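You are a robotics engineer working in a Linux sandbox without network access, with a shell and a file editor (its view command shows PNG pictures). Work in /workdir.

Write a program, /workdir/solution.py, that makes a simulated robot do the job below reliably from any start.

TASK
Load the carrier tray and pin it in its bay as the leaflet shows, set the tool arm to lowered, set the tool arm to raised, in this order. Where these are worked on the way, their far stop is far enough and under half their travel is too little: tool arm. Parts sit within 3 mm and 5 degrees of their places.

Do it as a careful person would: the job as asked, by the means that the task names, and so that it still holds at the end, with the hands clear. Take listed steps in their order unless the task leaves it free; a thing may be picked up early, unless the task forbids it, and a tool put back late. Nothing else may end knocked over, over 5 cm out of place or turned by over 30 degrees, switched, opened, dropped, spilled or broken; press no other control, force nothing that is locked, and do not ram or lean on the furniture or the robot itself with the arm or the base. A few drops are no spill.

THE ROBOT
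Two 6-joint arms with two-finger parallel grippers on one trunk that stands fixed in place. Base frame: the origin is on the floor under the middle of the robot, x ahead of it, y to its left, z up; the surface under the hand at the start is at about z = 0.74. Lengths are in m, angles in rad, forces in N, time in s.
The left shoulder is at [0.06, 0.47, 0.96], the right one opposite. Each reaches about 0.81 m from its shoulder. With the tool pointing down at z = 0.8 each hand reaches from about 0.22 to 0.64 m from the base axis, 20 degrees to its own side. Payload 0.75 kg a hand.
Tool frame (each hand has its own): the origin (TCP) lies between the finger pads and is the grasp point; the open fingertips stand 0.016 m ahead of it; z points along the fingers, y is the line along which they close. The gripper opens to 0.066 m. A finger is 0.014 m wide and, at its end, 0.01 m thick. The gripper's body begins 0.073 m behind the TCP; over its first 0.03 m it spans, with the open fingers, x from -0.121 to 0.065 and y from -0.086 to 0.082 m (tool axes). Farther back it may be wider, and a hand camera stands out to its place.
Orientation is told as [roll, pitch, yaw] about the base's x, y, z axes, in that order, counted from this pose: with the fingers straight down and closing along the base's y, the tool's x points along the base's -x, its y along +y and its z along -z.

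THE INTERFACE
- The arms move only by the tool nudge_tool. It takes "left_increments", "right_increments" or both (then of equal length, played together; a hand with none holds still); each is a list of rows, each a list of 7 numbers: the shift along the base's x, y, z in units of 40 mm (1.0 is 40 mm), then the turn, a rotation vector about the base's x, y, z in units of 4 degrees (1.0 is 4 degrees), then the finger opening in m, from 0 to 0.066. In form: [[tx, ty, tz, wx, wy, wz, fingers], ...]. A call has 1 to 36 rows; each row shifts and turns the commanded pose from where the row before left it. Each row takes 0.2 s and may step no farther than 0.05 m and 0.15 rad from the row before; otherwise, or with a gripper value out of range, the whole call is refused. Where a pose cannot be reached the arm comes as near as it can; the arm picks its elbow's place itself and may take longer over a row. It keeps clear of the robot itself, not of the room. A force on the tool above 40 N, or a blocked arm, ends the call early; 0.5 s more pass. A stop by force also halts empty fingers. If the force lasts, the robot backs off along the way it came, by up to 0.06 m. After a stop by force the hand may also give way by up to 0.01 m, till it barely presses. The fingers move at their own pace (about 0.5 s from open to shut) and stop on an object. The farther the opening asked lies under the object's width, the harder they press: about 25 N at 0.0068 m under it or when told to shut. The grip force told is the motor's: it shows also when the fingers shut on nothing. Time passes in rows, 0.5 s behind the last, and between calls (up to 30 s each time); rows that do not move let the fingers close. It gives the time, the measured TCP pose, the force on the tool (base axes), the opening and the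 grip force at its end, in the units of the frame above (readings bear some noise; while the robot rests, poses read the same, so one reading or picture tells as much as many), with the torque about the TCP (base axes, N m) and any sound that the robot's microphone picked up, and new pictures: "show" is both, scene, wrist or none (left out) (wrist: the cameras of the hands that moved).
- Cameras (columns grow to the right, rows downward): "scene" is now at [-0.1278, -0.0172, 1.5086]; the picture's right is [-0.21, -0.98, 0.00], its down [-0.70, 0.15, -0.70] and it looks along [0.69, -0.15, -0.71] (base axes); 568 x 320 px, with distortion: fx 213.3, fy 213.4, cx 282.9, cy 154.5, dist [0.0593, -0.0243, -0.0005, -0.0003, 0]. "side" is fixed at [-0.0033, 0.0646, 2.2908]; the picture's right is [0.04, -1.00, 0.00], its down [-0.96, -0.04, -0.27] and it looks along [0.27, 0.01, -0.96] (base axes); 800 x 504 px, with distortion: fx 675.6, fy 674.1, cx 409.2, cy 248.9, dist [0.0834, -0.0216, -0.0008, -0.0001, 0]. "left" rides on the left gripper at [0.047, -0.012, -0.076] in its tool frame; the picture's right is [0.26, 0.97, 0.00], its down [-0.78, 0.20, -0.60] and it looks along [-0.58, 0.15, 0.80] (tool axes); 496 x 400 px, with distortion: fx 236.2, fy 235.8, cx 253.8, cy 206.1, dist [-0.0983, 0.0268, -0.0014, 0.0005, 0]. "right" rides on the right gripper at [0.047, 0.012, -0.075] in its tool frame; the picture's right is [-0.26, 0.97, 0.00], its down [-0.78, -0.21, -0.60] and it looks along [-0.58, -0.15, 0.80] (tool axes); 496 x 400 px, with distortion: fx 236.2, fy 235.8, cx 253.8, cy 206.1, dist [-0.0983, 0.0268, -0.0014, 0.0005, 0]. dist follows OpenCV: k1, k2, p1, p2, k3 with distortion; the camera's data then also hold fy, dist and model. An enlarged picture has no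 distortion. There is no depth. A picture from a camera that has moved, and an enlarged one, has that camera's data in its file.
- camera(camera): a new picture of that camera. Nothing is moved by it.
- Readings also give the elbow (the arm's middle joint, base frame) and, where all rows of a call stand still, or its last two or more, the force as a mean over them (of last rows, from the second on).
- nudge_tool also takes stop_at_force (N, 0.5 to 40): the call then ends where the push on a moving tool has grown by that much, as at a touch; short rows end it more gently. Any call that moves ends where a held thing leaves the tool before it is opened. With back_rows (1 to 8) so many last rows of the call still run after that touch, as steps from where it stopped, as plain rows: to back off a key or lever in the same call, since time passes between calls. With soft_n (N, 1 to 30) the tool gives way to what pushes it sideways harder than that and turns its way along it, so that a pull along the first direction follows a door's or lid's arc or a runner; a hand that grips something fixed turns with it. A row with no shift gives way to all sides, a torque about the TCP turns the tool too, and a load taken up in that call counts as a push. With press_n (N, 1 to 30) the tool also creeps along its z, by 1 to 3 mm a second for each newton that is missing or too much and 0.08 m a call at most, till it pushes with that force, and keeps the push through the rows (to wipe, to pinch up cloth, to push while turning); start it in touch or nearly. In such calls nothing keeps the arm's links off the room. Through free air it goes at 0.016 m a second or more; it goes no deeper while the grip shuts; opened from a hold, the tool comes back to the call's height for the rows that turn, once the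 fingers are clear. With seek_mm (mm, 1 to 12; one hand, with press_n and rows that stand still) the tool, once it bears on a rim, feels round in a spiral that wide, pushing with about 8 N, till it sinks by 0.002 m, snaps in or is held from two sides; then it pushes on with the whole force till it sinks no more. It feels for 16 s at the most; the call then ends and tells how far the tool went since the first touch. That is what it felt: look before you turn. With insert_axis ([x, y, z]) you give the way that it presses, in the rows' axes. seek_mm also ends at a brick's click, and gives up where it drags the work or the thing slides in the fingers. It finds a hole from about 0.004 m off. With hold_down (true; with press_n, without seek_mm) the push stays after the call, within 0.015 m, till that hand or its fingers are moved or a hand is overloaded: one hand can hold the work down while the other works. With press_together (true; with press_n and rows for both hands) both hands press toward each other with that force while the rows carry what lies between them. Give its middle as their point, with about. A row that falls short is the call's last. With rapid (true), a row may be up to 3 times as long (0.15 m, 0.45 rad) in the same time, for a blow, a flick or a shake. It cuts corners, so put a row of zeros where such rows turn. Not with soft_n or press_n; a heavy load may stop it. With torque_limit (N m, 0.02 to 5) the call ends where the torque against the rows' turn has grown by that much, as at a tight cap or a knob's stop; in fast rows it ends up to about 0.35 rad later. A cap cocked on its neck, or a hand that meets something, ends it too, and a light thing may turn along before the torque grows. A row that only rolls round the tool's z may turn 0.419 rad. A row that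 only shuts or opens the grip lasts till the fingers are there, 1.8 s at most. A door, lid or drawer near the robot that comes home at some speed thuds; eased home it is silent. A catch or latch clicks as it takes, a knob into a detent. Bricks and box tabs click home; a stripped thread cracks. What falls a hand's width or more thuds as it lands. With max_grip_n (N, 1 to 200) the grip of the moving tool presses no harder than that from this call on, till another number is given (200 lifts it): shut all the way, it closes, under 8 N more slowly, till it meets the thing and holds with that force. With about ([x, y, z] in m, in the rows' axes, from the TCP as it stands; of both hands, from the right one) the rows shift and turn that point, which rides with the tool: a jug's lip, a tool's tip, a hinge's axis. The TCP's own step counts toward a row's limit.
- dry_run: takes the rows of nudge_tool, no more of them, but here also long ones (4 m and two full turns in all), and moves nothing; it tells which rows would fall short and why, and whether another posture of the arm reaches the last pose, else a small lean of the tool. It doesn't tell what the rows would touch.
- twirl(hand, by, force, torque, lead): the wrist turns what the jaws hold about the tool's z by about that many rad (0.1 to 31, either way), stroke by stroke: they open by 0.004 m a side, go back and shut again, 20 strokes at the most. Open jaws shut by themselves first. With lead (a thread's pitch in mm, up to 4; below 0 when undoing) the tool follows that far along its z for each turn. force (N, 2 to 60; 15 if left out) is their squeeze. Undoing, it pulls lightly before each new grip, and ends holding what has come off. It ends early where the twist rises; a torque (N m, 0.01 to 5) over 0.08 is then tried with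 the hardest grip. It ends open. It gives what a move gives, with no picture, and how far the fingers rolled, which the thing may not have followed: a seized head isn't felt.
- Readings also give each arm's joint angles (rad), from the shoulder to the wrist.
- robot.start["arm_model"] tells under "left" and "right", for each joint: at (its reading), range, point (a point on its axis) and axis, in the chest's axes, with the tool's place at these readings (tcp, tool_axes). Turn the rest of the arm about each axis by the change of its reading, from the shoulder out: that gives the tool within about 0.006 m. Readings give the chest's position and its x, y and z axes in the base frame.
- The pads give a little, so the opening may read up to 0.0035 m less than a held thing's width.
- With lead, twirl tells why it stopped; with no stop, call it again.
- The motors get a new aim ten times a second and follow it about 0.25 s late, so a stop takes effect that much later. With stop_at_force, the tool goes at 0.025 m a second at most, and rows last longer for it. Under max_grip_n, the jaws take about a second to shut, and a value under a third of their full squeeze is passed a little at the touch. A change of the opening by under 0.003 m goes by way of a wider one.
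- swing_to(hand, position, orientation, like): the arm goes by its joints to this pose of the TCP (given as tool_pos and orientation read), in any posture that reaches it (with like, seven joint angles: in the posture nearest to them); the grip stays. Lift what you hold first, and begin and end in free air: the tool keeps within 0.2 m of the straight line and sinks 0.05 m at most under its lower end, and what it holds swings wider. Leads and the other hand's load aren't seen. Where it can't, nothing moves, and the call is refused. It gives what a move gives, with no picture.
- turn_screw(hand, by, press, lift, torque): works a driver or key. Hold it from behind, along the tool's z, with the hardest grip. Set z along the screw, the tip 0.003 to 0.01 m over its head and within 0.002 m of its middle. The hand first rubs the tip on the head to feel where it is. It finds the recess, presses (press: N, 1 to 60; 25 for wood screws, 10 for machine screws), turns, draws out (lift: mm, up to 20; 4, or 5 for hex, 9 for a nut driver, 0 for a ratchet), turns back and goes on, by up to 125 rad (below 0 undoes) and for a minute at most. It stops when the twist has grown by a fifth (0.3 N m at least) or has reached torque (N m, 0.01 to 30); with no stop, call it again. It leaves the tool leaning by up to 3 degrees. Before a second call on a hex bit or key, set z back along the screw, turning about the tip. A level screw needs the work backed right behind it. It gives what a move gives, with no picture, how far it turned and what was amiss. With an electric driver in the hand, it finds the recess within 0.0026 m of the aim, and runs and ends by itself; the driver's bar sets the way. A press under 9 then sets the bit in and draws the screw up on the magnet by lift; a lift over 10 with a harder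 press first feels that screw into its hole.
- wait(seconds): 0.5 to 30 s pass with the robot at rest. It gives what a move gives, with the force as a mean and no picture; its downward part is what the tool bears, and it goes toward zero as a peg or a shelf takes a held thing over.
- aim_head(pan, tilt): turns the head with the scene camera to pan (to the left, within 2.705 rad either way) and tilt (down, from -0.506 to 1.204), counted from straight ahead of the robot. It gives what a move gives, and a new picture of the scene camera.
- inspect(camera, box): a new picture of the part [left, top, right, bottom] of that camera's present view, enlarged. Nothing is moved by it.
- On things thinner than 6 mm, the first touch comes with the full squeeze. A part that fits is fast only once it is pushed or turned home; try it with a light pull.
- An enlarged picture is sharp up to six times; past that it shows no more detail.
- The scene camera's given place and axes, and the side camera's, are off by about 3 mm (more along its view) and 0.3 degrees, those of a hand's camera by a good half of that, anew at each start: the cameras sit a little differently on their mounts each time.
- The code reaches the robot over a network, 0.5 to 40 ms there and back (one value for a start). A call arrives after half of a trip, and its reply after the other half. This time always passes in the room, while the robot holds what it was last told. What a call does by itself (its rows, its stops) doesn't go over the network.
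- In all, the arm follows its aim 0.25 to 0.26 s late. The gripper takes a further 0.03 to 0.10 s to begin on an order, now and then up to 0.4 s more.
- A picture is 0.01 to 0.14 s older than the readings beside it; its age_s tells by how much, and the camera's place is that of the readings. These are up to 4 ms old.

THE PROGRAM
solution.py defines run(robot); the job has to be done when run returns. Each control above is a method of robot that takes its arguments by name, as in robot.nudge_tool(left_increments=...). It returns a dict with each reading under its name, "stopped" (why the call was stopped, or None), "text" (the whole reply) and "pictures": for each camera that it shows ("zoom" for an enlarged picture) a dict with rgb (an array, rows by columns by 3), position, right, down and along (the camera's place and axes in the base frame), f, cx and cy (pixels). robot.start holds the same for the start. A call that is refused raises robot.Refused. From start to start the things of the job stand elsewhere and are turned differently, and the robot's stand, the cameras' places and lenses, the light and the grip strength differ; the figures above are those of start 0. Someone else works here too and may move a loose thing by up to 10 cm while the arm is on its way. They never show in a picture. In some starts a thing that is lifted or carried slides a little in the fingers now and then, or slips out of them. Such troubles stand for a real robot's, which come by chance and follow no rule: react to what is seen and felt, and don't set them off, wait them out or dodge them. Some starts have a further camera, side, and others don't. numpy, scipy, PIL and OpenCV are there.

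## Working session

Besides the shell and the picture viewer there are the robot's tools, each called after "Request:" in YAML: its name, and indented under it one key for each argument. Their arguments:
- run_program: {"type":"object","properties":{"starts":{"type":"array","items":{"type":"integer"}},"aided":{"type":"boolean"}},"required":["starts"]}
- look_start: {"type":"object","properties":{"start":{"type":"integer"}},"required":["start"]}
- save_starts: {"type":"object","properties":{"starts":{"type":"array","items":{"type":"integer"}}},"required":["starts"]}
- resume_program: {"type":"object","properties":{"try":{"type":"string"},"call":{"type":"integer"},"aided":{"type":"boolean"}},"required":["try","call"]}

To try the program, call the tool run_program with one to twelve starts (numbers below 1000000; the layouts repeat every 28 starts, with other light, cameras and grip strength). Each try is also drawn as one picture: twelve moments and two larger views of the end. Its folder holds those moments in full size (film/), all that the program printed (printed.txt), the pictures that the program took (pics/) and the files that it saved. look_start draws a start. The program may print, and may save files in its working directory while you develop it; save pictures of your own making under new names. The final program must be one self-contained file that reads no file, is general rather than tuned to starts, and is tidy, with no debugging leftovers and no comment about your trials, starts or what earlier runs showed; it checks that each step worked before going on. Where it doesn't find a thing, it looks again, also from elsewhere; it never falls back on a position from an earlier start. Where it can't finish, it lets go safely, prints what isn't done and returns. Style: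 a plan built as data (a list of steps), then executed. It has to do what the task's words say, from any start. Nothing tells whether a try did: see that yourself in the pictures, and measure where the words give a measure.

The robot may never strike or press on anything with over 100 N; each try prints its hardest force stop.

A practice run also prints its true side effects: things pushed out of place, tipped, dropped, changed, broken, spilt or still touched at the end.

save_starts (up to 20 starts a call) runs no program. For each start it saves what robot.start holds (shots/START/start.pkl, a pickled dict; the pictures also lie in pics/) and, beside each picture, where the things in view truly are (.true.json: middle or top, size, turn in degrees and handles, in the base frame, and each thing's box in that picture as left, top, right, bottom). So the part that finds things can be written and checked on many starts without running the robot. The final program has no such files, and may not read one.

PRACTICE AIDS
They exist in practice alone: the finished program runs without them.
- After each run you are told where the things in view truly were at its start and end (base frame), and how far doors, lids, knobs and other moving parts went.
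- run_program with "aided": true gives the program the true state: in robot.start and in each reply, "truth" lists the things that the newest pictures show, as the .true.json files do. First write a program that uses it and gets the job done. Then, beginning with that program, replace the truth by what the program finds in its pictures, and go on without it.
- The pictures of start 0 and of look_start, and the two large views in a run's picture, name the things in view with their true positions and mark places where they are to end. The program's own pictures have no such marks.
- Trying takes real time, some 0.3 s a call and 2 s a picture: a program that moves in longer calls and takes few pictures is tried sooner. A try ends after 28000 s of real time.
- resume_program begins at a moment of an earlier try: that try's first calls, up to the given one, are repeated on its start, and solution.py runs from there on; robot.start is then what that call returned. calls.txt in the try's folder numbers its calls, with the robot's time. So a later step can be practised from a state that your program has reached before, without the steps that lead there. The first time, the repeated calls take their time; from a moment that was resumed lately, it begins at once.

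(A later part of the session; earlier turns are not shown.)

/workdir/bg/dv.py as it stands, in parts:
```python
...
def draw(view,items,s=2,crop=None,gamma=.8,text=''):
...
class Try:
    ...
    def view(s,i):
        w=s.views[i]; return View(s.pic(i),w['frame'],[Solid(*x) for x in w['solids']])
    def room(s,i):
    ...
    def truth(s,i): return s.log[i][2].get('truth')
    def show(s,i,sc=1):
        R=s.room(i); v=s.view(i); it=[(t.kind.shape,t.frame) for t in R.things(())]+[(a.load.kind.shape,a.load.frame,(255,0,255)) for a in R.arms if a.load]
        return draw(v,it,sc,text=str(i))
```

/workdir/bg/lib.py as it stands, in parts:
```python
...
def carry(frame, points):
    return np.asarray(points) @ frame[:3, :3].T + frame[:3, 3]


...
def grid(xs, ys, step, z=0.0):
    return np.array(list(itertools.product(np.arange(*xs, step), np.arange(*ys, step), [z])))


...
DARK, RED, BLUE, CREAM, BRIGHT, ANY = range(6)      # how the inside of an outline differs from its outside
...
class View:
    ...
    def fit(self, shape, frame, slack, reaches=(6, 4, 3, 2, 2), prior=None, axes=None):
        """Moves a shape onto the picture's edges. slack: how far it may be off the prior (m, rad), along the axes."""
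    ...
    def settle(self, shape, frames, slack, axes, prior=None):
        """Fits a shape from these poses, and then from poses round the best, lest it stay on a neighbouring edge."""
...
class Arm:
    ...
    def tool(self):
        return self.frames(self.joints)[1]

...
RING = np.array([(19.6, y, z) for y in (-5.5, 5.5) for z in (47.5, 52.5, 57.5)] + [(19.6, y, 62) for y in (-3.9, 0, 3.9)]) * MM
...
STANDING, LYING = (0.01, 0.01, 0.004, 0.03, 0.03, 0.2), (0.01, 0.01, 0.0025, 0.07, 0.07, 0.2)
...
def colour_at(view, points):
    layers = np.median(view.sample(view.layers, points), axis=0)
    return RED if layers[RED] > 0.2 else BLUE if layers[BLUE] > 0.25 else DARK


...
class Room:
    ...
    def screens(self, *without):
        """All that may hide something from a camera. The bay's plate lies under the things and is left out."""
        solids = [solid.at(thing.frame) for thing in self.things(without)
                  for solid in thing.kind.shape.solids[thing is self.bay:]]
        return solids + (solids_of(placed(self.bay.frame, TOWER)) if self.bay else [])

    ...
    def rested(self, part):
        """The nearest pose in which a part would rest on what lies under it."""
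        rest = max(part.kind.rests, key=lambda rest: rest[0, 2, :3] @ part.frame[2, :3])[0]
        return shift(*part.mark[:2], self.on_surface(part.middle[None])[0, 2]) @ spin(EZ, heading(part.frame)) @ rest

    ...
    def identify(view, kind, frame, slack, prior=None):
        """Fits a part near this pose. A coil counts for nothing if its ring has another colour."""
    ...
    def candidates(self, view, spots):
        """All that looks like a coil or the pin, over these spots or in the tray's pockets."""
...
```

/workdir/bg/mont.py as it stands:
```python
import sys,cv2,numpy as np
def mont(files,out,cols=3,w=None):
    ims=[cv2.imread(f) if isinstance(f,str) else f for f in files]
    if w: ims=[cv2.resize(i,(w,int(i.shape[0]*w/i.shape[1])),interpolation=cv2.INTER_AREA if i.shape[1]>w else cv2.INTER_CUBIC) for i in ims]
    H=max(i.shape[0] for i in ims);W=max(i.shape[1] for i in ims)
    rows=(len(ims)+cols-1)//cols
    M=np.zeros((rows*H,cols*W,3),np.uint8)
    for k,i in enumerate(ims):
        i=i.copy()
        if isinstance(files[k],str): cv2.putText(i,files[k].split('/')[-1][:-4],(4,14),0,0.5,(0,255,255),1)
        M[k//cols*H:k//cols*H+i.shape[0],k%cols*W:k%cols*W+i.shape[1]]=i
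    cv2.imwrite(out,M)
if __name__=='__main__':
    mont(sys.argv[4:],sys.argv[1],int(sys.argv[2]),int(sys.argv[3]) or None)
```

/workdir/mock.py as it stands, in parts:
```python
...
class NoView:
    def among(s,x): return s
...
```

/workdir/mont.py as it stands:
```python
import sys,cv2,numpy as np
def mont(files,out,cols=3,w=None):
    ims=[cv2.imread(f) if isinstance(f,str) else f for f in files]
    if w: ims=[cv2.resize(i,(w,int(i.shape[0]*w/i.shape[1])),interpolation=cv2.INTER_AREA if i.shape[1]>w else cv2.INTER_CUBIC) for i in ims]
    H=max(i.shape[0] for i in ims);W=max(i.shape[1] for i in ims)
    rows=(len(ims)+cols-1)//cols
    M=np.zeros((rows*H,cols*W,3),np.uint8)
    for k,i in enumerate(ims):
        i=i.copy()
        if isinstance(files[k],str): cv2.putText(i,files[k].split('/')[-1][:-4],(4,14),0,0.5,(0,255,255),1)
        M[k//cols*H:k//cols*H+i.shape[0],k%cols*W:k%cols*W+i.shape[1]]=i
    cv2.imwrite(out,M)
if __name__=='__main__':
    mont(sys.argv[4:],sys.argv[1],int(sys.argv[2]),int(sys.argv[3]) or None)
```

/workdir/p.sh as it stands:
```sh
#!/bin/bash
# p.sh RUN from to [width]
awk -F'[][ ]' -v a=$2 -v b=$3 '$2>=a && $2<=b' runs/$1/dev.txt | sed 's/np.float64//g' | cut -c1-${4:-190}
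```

```bash
cd /workdir; cat bg/out.txt | cut -c1-260; grep -n "STEP\|TROUBLE\|hop" runs/022_start2/dev.txt | tail -12 | cut -c1-200; ./p.sh 022_start2 186 213 170 | grep -v "parts \["; echo; ./p.sh 022_start8 118 156 330 | grep -v "go miss"
```

```text
10 143s calls 205 rows 2250 gap 2 redL0/15 blaL0/15 bluR>4/15 bluL0/15 bluL>5/45 bluL0/15 blaR>35/105 redR>4/15 redL0/15 blaL>8/55 blaL0/15 traL0/0 traL0/0 pinL2/30 handler 90 
4 113s calls 197 rows 2188 gap 2 bluL0/15 blaL1/30 redL1/30 redR>7/15 redL2/15 bluR>5/15 bluL2/15 blaR>6/15 blaL2/15 pinR>4/30 traL0/0 traL0/0 pinR2/30 handler 90 
14 164s calls 213 rows 2328 gap 2 bluL0/15 bluL>5/45 bluL0/15 blaR>10/45 blaL0/15 redR>4/15 redL0/15 redR>5/15 redL2/15 blaL>8/45 blaL2/15 traL0/0 traL0/0 pinL2/30 handler 90 
15 90s calls 210 rows 2342 gap 2 blaL0/15 bluL0/15 bluR>4/15 bluL0/15 redR>7/55 redL0/15 blaL>7/45 blaL2/15 redR>6/0 redL2/15 pinR>4/30 traL0/0 traL0/0 pinR2/30 handler 90 
16 166s calls 238 rows 2659 gap 2 bluL>5/45 bluL0/15 bluR>6/65 bluL0/15 blaR>4/15 blaL0/15 blaR>5/0 blaL2/15 redR>5/15 redL2/15 redR>5/15 redL2/15 pinL>6/30 traL0/0 traL0/0 pinR2/30 handler 90 
19 138s calls 200 rows 2244 gap 2 blaL0/15 blaL0/15 redR>9/55 redL2/15 bluL>5/55 bluL0/15 redR>5/15 redL2/15 bluR>5/15 bluL2/15 traL0/0 traL1/10 pinL2/30 handler 90 
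20 113s calls 202 rows 2272 gap 2 blaL0/15 bluL1/30 redR>5/55 redL0/15 bluR>4/15 bluL0/15 blaR>5/45 blaL0/15 redR>8/75 redL2/15 traL0/0 traL0/0 pinL2/30 handler 90 
22 186s calls 234 rows 2727 gap 2 bluL0/15 redR>6/65 redL0/15 blaR>4/15 blaL0/15 redR>7/55 redL0/15 bluR>4/15 bluL1/15 blaR>8/45 blaL0/15 pinR>4/30 traL0/0 traL0/0 pinR2/30 handler 90 
24 143s calls 233 rows 2621 gap 2 redL1/0 redR>4/15 redL0/15 blaR>5/45 blaL0/15 blaL>6/55 blaL0/0 bluR>6/30 bluL0/15 bluR>6/15 bluL2/0 pinR>4/30 traL0/0 traL1/10 pinR2/30 handler 90 
25 158s calls 244 rows 2746 gap 2 blaR>4/15 blaL0/15 redR>3/15 redL0/15 bluR>5/55 bluL0/15 redR>5/15 redL2/15 blaR>8/65 blaL2/15 bluR>5/15 bluL2/15 pinR>4/30 traL0/0 traL0/0 pinR2/30 handler 90 
26 120s calls 216 rows 2393 gap 2 blaL0/15 blaR>5/30 blaL0/15 bluR>4/15 bluL0/15 bluL>7/55 bluL0/15 redR>5/15 redL2/15 redR>6/30 redL2/15 traL0/0 traL1/10 pinL2/30 handler 90 
27 85s calls 212 rows 2418 gap 2 redL0/15 redL0/15 bluR>4/15 bluL0/15 blaR>4/15 blaL0/15 bluR>6/30 bluL2/15 blaR>7/55 blaL2/15 pinR>4/30 traL0/0 traL0/0 pinR2/30 handler 90 
111:[143 693s]   hop red coil right relay 3.8 from [559.9 -391.4 738.2|0.1 -0.3 86.5] to [428.4 -15.1 750.0|-0.0 -0.0 -150.0] lean 15 w 0.0065 gc 0.17
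124:[160 752s] STEP load coil 3 6
125:[160 753s]   hop red coil left final 0.2 from [428.5 -15.3 750.0|-0.0 -0.0 -150.0] to [460.4 154.4 750.0|-0.1 -0.7 121.6] lean 15 w 0.0065 gc 0.17
147:[181 809s] STEP load coil 4 6
148:[181 838s]   hop black coil right relay 10.8 from [581.9 -76.7 748.7|-0.1 -0.4 -35.1] to [348.2 -54.6 750.0|0.0 0.0 90.0] lean 45 w 0.004 gc 6.0
156:[194 927s] TROUBLE the black coil can't be made out in the fingers
158:[196 935s] STEP survey the bench 6
161:[202 956s] STEP free the hands 6
162:[204 976s] TROUBLE the black coil can't be made out in the fingers
164:[206 984s] STEP survey the bench 6
167:[211 1001s] STEP free the hands 5
168:[213 1017s] TROUBLE the black coil can't be made out in the fingers
[186 863s]     go miss [-1.2  1.2 -0.4] [ 0.5  0.1 -0.2] F [-8.6 -8.9  2. ]
[187 868s]     measure black coil 0.72 0.97 moved [0.4 0.2 -0.7|-0.1 0.3 -0.2]
[188 871s]     go miss [ 0.3  0.4 -0.6] [ 0.1  0.1 -0.1] F [-9.  -9.5  3.2]
[189 873s]   grip 0.0 gap 2.2
[190 874s]     go miss [-0.7 -0.6 -0.7] [ 0.1 -0.   0. ] F [ 8.6  9.8 -6.9]
[191 896s]     hold 0.33 0.64 moved [0.0 0.0 0.0|0.0 0.0 0.0] vs grasp [-0.8 -1.9 0.1|-0.2 0.1 -0.3]
[194 927s] TROUBLE the black coil can't be made out in the fingers
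[196 935s]     go miss [-1.  -1.5 -1.4] [-0.5  0.1  0.5] F [ 2.7  2.6 -6.2]
[196 935s] STEP survey the bench 6
[200 953s]   tray [447.7 218.4 740.0|0.0 0.0 121.5] in bay [-273.6 -112.0 0.0|-0.0 -0.0 -148.2]
[202 956s] STEP free the hands 6
[204 976s] TROUBLE the black coil can't be made out in the fingers
[206 984s]     go miss [ 1.4 -0.   0.9] [ 0.  -0.2  0. ] F [ 7.8  0.2 -5.4]
[206 984s] STEP survey the bench 6
[209 999s]   tray [447.7 218.4 740.0|0.0 0.0 121.5] in bay [-273.6 -112.0 0.0|-0.0 -0.0 -148.2]
[211 1001s] STEP free the hands 5
[213 1017s] TROUBLE the black coil can't be made out in the fingers
[213 1017s] END

[119 546s]     hold 0.76 0.83 moved [-0.0 0.2 0.0|0.0 0.0 -0.0] vs grasp [0.3 -1.4 -0.3|-0.3 0.0 0.1]
[119 547s]     tray 0.79 0.16 moved [0.3 0.1 0.1|0.0 0.0 -0.1] load in tray [-60.3 22.7 30.9|-0.1 -0.2 -0.1]
[120 549s]     approach miss [-0.4 -0.  -0.5] joints [ 0.2  2.  -0.8  1.4  1.5 -0.5]
[121 552s]     hold 0.77 0.83 moved [0.1 -0.1 -0.0|0.0 -0.0 0.1] vs grasp [0.4 -1.6 -0.3|-0.3 -0.0 0.2]
[121 552s]     tray 0.78 0.16 moved [-0.3 -0.0 0.1|-0.1 -0.0 0.0] load in tray [-61.0 22.0 28.5|0.1 0.1 0.1]
[125 559s]   grip 0.022 gap 21.9
[127 563s]     tray 0.72 0.19 moved [0.0 1.1 -0.0|0.2 -0.1 -0.5]
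[127 568s]     measure red coil 0.79 0.83 moved [-0.6 -0.5 1.1|0.6 -0.4 0.0]
[127 568s] STEP load coil 3 6
[127 595s]   hop blue coil right relay 6.0 from [594.7 -165.0 735.5|-1.0 -0.4 85.4] to [373.7 -1.7 750.0|0.0 0.0 30.0] lean 30 w 0.017 gc 2.17
[130 620s]   parts [('bla', 0.87, '', [449, -237, 767], 0), ('bla', 0.86, '', [475, 77, 778], 0), ('blu', 0.67, 'c', [424, -57, 780], 2), ('pin', 0.65, 'c', [404, 101, 759], 90), ('red', 0.78, 'cs', [423, 330, 781], 1), ('red', 0.84, 'cs', [358, 368, 780], 1)]
[130 620s] TROUBLE the blue coil isn't where it was
[130 620s] STEP survey the bench 6
[133 633s]   tray [411.7 350.0 740.0|0.0 0.0 4.8] in bay [-351.8 -92.6 0.0|0.0 0.0 94.9]
[141 695s]   parts [('red', 0.84, 'cs', [357, 368, 782], 0), ('red', 0.78, 'cs', [422, 329, 782], 0), ('blu', 0.94, '', [595, -157, 766], 1), ('blu', 0.67, 'c', [424, -57, 780], 2), ('bla', 0.86, '', [449, -237, 768], 0), ('bla', 0.86, '', [475, 76, 778], 0), ('pin', 0.65, 'c', [404, 101, 759], 90)]
[141 695s] STEP load coil 3 5
[141 731s]   hop blue coil right relay 6.6 from [594.3 -164.9 735.8|-1.0 -0.4 85.2] to [333.7 -1.6 750.0|0.0 0.0 -30.0] lean 45 w 0.017 gc 2.67
[143 751s]   parts [('red', 0.84, 'cs', [357, 368, 782], 0), ('red', 0.78, 'cs', [422, 329, 782], 0), ('blu', 0.67, 'c', [424, -57, 780], 2), ('bla', 0.86, '', [449, -237, 768], 0), ('bla', 0.86, '', [475, 76, 778], 0), ('pin', 0.65, 'c', [404, 101, 759], 90)]
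[143 751s] TROUBLE the blue coil isn't where it was
[143 751s] STEP survey the bench 6
[146 761s]   tray [411.7 350.0 740.0|0.0 0.0 4.8] in bay [-351.8 -92.6 0.0|0.0 0.0 94.9]
[154 823s]   parts [('red', 0.84, 'cs', [357, 368, 782], 0), ('red', 0.78, 'cs', [422, 329, 782], 0), ('blu', 0.94, '', [594, -157, 766], 1), ('blu', 0.67, 'c', [424, -57, 780], 2), ('bla', 0.86, '', [449, -237, 767], 0), ('bla', 0.86, '', [475, 76, 778], 0), ('pin', 0.65, 'c', [404, 101, 759], 90)]
[154 823s] STEP load coil 3 4
[154 849s]   hop blue coil right relay 6.9 from [594.3 -164.9 735.9|-1.1 -0.4 85.3] to [373.7 -1.7 750.0|0.0 0.0 30.0] lean 30 w 0.017 gc 2.17
[156 871s]   parts [('red', 0.84, 'cs', [357, 368, 782], 0), ('red', 0.78, 'cs', [422, 329, 782], 0), ('blu', 0.67, 'c', [424, -57, 780], 2), ('bla', 0.86, '', [449, -237, 767], 0), ('bla', 0.86, '', [475, 76, 778], 0), ('pin', 0.65, 'c', [404, 101, 759], 90)]
[156 871s] TROUBLE the blue coil isn't where it was
[156 871s] END
```

```bash
cd /workdir && for r in 3 18; do a=$(grep "STEP pin the tray 6" runs/022_start$r/dev.txt | tr -d '[' | cut -d' ' -f1); ./p.sh 022_start$r $((a+6)) 999 150 | grep -v "parts \[" | head -64; echo; done
```

```text
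[356 1300s]   grip 0.0 gap 18.2
[357 1301s]     go miss [0.4 0.1 1.1] [-0.1 -0.3 -0.4] F [ 1.9 -2.6 -6.1]
[358 1303s]     hold 0.82 0.53 moved [-0.3 -0.6 0.2|-0.2 -0.1 -0.0] vs grasp [0.5 0.2 -0.7|0.1 -0.0 0.0]
[361 1312s]     hold 0.81 0.53 moved [0.1 0.0 0.2|-0.1 0.0 -0.0] vs grasp [0.6 0.3 -0.5|-0.0 0.0 0.0]
[361 1313s]     tray 0.71 0.21 moved [1.9 -1.1 1.0|-0.2 -0.0 -0.2] load in tray [-1.7 -143.5 32.3|-0.4 -0.2 -89.4]
[362 1314s]     go miss [-0.4  1.9 -1.3] [0.1 0.1 0.2] F [-0.6 -3.   3.1]
[363 1315s]     hold 0.86 0.53 moved [0.5 -0.1 0.5|0.1 0.1 0.0] vs grasp [1.2 0.1 -0.1|0.0 0.1 0.0]
[363 1321s]     tray 0.61 0.18 moved [-0.6 0.3 -0.4|0.0 -0.1 0.2] load in tray [-1.9 -142.9 17.6|-0.1 0.1 -90.0]
[364 1324s]     approach miss [-1.5  1.6 -3.4] joints [ 0.   1.9  6.9  4.2 -3.5 -2.5]
[365 1325s]     approach miss [ 0.  -0.9  0.4] joints [ 0.2 -0.  -1.7  0.7 -1.6 -0.5]
[366 1327s]     approach miss [-0.4 -0.5  0.3] joints [-0.2  0.  -2.5  6.   1.1  0.5]
[367 1328s]     hold 0.87 0.52 moved [-0.1 0.1 0.0|0.0 0.1 0.0] vs grasp [1.1 0.2 -0.1|0.1 0.2 0.0]
[367 1332s]     tray 0.58 0.16 moved [0.6 0.1 0.2|0.0 -0.0 -0.1] load in tray [0.4 -142.2 15.1|0.0 -0.3 -89.6]
[368 1335s]     go miss [ 0.2  1.2 -0.2] [ 0.3 -0.1  0. ] F [0.  2.1 2.7]
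[369 1337s]     go miss [-0.1 -1.5  8.6] [-0.1 -0.4 -0.4] F [-8.  14.9 12.6]
[370 1340s]     go miss [-1.7 -1.7  8.8] [-0.2 -0.2 -0.1] F [-9.1  9.3 13.1]
[371 1343s]     go miss [-1.1 -2.3  2.7] [-0.1 -0.  -0.5] F [-3.9  5.9  4. ]
[373 1345s]   grip 0.036 gap 36.3
[374 1346s]     go miss [-0.2 -1.5 -0.2] [-0.1  0.5 -0. ] F [ 3.1 -9.4 -5. ]
[375 1352s]     tray 0.6 0.32 moved [-0.0 -6.4 2.6|1.0 0.2 -0.0]
[375 1353s]     measure pin 0.78 0.66 moved [-0.8 -0.3 -1.5|-0.1 0.2 0.0]
[375 1353s] TROUBLE the pin doesn't sit right
[375 1353s] STEP survey the bench 6
[379 1365s]   tray [503.6 -1.1 750.0|-0.0 -0.0 -90.3] in bay [-0.1 -1.6 10.0|0.0 0.0 -0.3]
[382 1368s] STEP lower the tool arm 4
[383 1370s]   depth 4.8
[385 1377s]     measure tool arm 0.67 1.0 moved [3.4 -0.3 0.5|-0.1 -0.3 -0.0]
[386 1379s]     go miss [ 0.4  0.8 -1.4] [-0.2  0.   0.2] F [-9.1 -3.1  3.5]
[387 1380s]     approach miss [-0.4  0.6 -0.3] joints [ 1.2  1.5 -2.8 -2.8  1.1  3.6]
[388 1381s]   grip 0.0 gap 14.3
[389 1383s]     go miss [-0.3  0.2  4.9] [ 0.6 -0.2  0.2] F [-13.1  -4.9   8.7]
[390 1385s] SOUND ['heard: thud']
[390 1385s]     go miss [-0.3  0.4  8.3] [ 0.5 -0.5  0.5] F [-13.4  -4.3  10.4]
[391 1388s]     go miss [ 0.   0.4 10.6] [ 0.8 -0.4  0.5] F [-17.9  -7.5  14.9]
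[392 1390s]     go miss [ 0.3  0.5 15.5] [ 1.4 -0.7  1. ] F [-18.8  -8.7  19.5]
[393 1393s]   depth 84.4
[393 1393s] STEP raise the tool arm 4
[394 1396s]     go miss [-0.   0.2 -6.1] [-0.6 -0.   0.4] F [14.   2.2 -6.2]
[395 1398s]     go miss [ 0.3  0.4 -6.4] [-0.5  0.1  0.4] F [  9.8   1.8 -11.9]
[396 1399s]     go miss [  0.    0.2 -10.4] [-0.8  0.2  0.4] F [ 14.3   4.5 -14.8]
[397 1402s]   depth 3.9
[397 1402s] STEP withdraw and check 2
[399 1404s]   grip 0.036 gap 35.8
[400 1405s]     go miss [ 2.3 -1.9  2.6] [ 0.  -0.5 -0.1] F [11.7  1.7 -6.2]
[403 1413s]   tray [503.6 -1.1 750.0|-0.0 -0.0 -90.3] in bay [-0.1 -1.6 10.0|0.0 0.0 -0.3]
[407 1419s]   depth 4.7
[407 1419s] END

[371 1404s]   grip 0.0 gap 18.4
[372 1405s]     go miss [1.  1.1 2.2] [ 0.3 -0.6 -0. ] F [ 3.4  2.4 -6.5]
[373 1406s]     hold 0.89 0.47 moved [-0.3 0.7 0.1|0.1 -0.2 0.0] vs grasp [-0.7 0.5 -0.1|0.0 -0.0 -0.0]
[376 1415s]     hold 0.77 0.48 moved [0.0 -0.2 0.4|0.1 0.0 0.0] vs grasp [-0.7 0.3 0.3|0.1 -0.0 -0.0]
[376 1416s]     tray 0.7 0.17 moved [-0.1 -1.5 1.4|-0.2 0.2 0.2] load in tray [-0.1 -143.3 31.5|0.2 -0.7 -59.9]
[377 1417s]     go miss [-1.3  0.  -1.3] [-0.1  0.1 -0.2] F [0.3 3.4 2.6]
[378 1418s]     hold 0.83 0.47 moved [0.6 -0.2 0.6|-0.0 0.3 -0.0] vs grasp [-0.2 0.0 0.9|0.0 0.2 -0.0]
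[378 1421s]     tray 0.55 0.12 moved [0.6 0.6 -1.0|-0.4 -0.2 -0.3] load in tray [0.4 -144.3 17.3|0.3 0.5 -59.9]
[379 1424s]     approach miss [-0.6  0.8 -1.4] joints [ 2.   2.5  1.7 -5.1 -5.6  7.2]
[380 1425s]     approach miss [ 0.2 -0.4 -0.1] joints [-2.1 -2.2  3.6  3.3 -5.1 -1.8]
[381 1427s]     hold 0.85 0.47 moved [0.1 -0.1 0.1|0.1 0.2 -0.0] vs grasp [-0.1 -0.0 1.0|0.1 0.4 -0.0]
[381 1430s]     tray 0.54 0.12 moved [-0.1 0.5 -0.1|0.1 0.0 0.0] load in tray [0.3 -142.0 15.3|-0.1 0.1 -60.0]
[382 1433s]     go miss [-0.9 -0.5 -0.7] [-0.   0.1 -0.2] F [0.1 0.9 2.9]
[383 1435s]     go miss [-1.   0.9  2. ] [ 0.1 -0.1  0.1] F [-1.6 -5.4  5.9]
[385 1439s]   grip 0.036 gap 35.8
[386 1440s]     go miss [ 0.4  1.3 -2.4] [ 0.1 -0.1 -0.1] F [ 4.  10.  -4.7]
[387 1443s]     tray 0.52 0.31 moved [-0.9 -7.1 5.3|1.4 0.3 0.4]
[387 1444s]     measure pin 0.78 0.59 moved [0.1 0.1 -1.0|-0.7 -0.8 0.0]
[387 1444s] TROUBLE the pin doesn't sit right
[387 1444s] STEP survey the bench 6
[391 1455s]   tray [504.6 -3.3 750.0|-0.0 -0.0 -90.1] in bay [1.2 -1.7 10.0|0.0 0.0 -0.0]
[394 1459s] STEP lower the tool arm 4
[395 1460s]   depth 5.2
[397 1467s]     measure tool arm 0.63 1.0 moved [3.9 -1.0 0.4|-0.0 -0.4 0.1]
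[398 1469s]     go miss [-1.6  0.1 -1.7] [-0.   0.1  0.1] F [-8.6 -1.8  2.6]
[399 1470s]     approach miss [-0.6 -0.7  0.9] joints [-0.8 -6.   7.9  2.1 -2.5  1.1]
[400 1471s]   grip 0.0 gap 13.7
[401 1472s]     go miss [-0.2  0.1  4.3] [ 0.3 -0.   0.3] F [-11.9  -3.4   8.7]
[402 1475s] SOUND ['heard: thud']
[402 1475s]     go miss [-0.  -0.2  5.5] [ 0.4 -0.   0.3] F [-14.4  -6.3  11.6]
[403 1477s]     go miss [-0.2  0.3  9.9] [ 0.8 -0.2  0.6] F [-16.9  -7.3  14.6]
[404 1479s]   depth 85.2
[404 1479s] STEP raise the tool arm 4
[405 1482s]     go miss [-0.1 -0.2 -6.4] [-0.5  0.3 -0.3] F [13.9  3.6 -5. ]
[406 1484s]     go miss [-0.1 -0.5 -6.7] [-0.8  0.3 -0.1] F [  2.6   2.2 -11.6]
[407 1486s]     go miss [ -0.2  -0.4 -11.5] [-1.1  0.3 -0.1] F [  8.6   1.3 -16.4]
[408 1488s]   depth 4.4
[408 1488s] STEP withdraw and check 2
[410 1491s]   grip 0.036 gap 36.0
[411 1492s]     go miss [ 0.6 -0.9  2.7] [-0.2 -0.4 -0.3] F [ 8.1  2.  -5.5]
[414 1499s]   tray [504.6 -3.3 750.0|-0.0 -0.0 -90.0] in bay [1.2 -1.7 10.0|0.0 0.0 -0.0]
[418 1504s]   depth 5.2
[418 1504s] END
```

```bash
cd /workdir && rm -f pics/m.png; python3 - <<'E'
from dv import *
T=Try('022_start2'); U=Try('022_start8')
ims=[T.show(i,1) for i in (184,186,190,193)]+[U.show(i,1) for i in (129,142)]
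ims=[cv2.resize(im,(496,400)) for im in ims]
cv2.imwrite('pics/m.png',np.vstack([np.hstack(ims[:3]),np.hstack(ims[3:])]))
for i in (186,187,188,189,190,191,192,193,194):
    c=T.room(190).arms[1].tool[:3,3]
    t=T.truth(i)
    if t: print(i,T.log[i][0],[(x['centre'],x['yaw'],x['tilt']) for x in t if x['name']=='sample coil' and (i>191 or np.linalg.norm(x['centre']-c)<.06)][-2:])
E
```

```text
186 inspect [([0.579, -0.071, 0.783], -35.0, 0)]
187 nudge_tool [([0.579, -0.071, 0.783], -35.0, 0)]
188 nudge_tool [([0.581, -0.07, 0.784], -34.0, 0)]
189 nudge_tool [([0.58, -0.07, 0.791], -34.0, 0)]
190 camera [([0.58, -0.07, 0.791], -34.0, 0)]
191 nudge_tool []
192 nudge_tool [([0.441, -0.203, 0.747], 120.0, 95), ([0.346, -0.051, 0.806], 96.0, 1)]
193 camera [([0.441, -0.203, 0.747], 120.0, 95), ([0.346, -0.051, 0.806], 96.0, 1)]
194 wait [([0.441, -0.203, 0.747], 120.0, 95), ([0.345, -0.052, 0.804], 98.0, 1)]
```

View /workdir/pics/m.png

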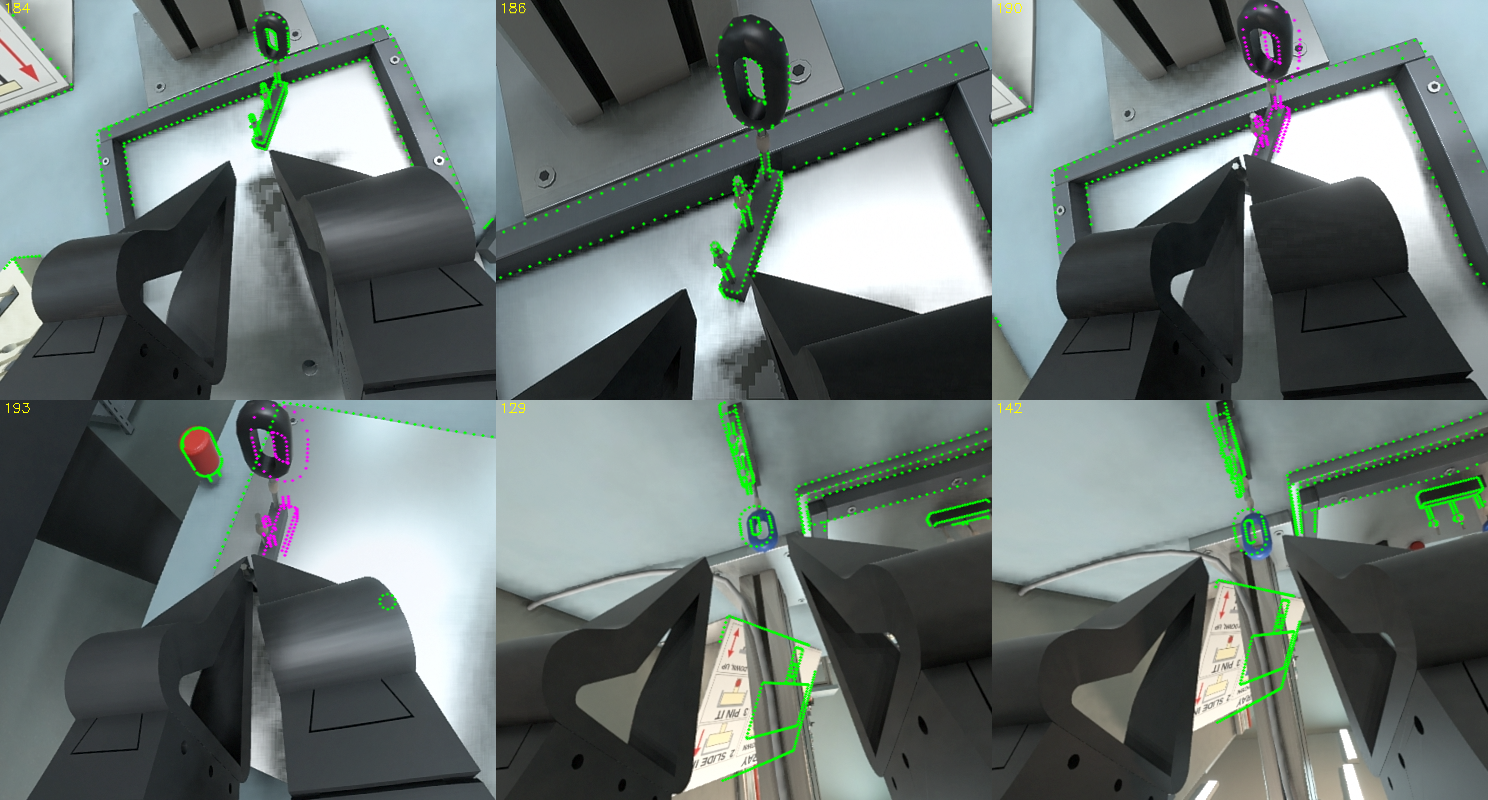

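```bash
cd /workdir && rm -f pics/m.png; cat > t52.py <<'E'
from dv import *
U=Try('022_start8'); ims=[]
for i in (129,142,155):
    R=U.room(i); v=U.view(i); part=[p for p in R.parts if p.kind.colour==BLUE and p.frame[0,3]>.55][0]
    w=v.among(R.screens(part)); pr=R.rested(part)
    for name,f0 in (('old',part.frame),('rest',pr)):
        a=R.identify(w,part.kind,f0,STANDING,pr); m=w.fit(part.kind.shape,a.frame,(1e-5,)*6,(2,))
        print(i,name,round(a.score,2),round(m.score,2),round(m.seen,2),a.frame[:3,3]*1e3,colour_at(w,carry(a.frame,RING)))
    m=w.settle(part.kind.shape,[part.frame,pr],STANDING,R.arms[1].grip_axes,pr); print('  settle',m.score,m.seen,m.frame[:3,3]*1e3)
    spots=part.mark+grid((-.03,.03),(-.03,.03),.0025)
    print('  cands',[(c.kind.name,round(c.score,2),c.upright,(c.frame[:3,3]*1e3).round()) for c in sorted(R.candidates(v,spots),key=lambda c:-c.score)[:3]])
    ims.append(draw(w,[(part.kind.shape,a.frame)],3,crop=30)); ims.append(draw(w,[(part.kind.shape,m.frame)],3,crop=30))
h=max(i.shape[0] for i in ims); cv2.imwrite('pics/m.png',np.hstack([np.pad(i,((0,h-i.shape[0]),(0,4),(0,0))) for i in ims]))
E
python3 t52.py
```

```text
129 old 0.45 0.44 1.0 [ 592.05 -164.36  739.76] 2
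129 rest 0.44 0.45 1.0 [ 592.05 -164.34  739.75] 2
  settle 0.6350150706244981 0.995475113122172 [ 590.33 -164.58  740.06]
  cands [('blue coil', 0.5, np.True_, array([ 587., -163.,  739.])), ('blue coil', 0.46, np.True_, array([ 597., -125.,  738.])), ('black coil', 0.41, np.False_, array([ 560., -206.,  744.]))]
142 old 0.36 0.35 0.99 [ 594.09 -165.68  740.36] 2
142 rest 0.39 0.38 0.99 [ 591.49 -165.02  739.95] 2
  settle 0.5914613659572064 0.9778761061946902 [ 590.18 -164.76  739.73]
  cands [('blue coil', 0.5, np.True_, array([ 588., -165.,  740.])), ('blue coil', 0.48, np.True_, array([ 595., -128.,  740.])), ('black coil', np.float64(0.4), np.False_, array([587., -83., 743.]))]
155 old 0.44 0.45 1.0 [ 592.05 -164.08  740.1 ] 2
155 rest 0.44 0.44 1.0 [ 592.07 -164.05  740.04] 2
  settle 0.6379744172940817 1.0 [ 590.43 -164.07  740.17]
  cands [('blue coil', 0.52, np.True_, array([ 587., -163.,  740.])), ('blue coil', 0.46, np.True_, array([ 592., -124.,  739.])), ('blue coil', 0.46, np.True_, array([ 599., -125.,  739.]))]
```

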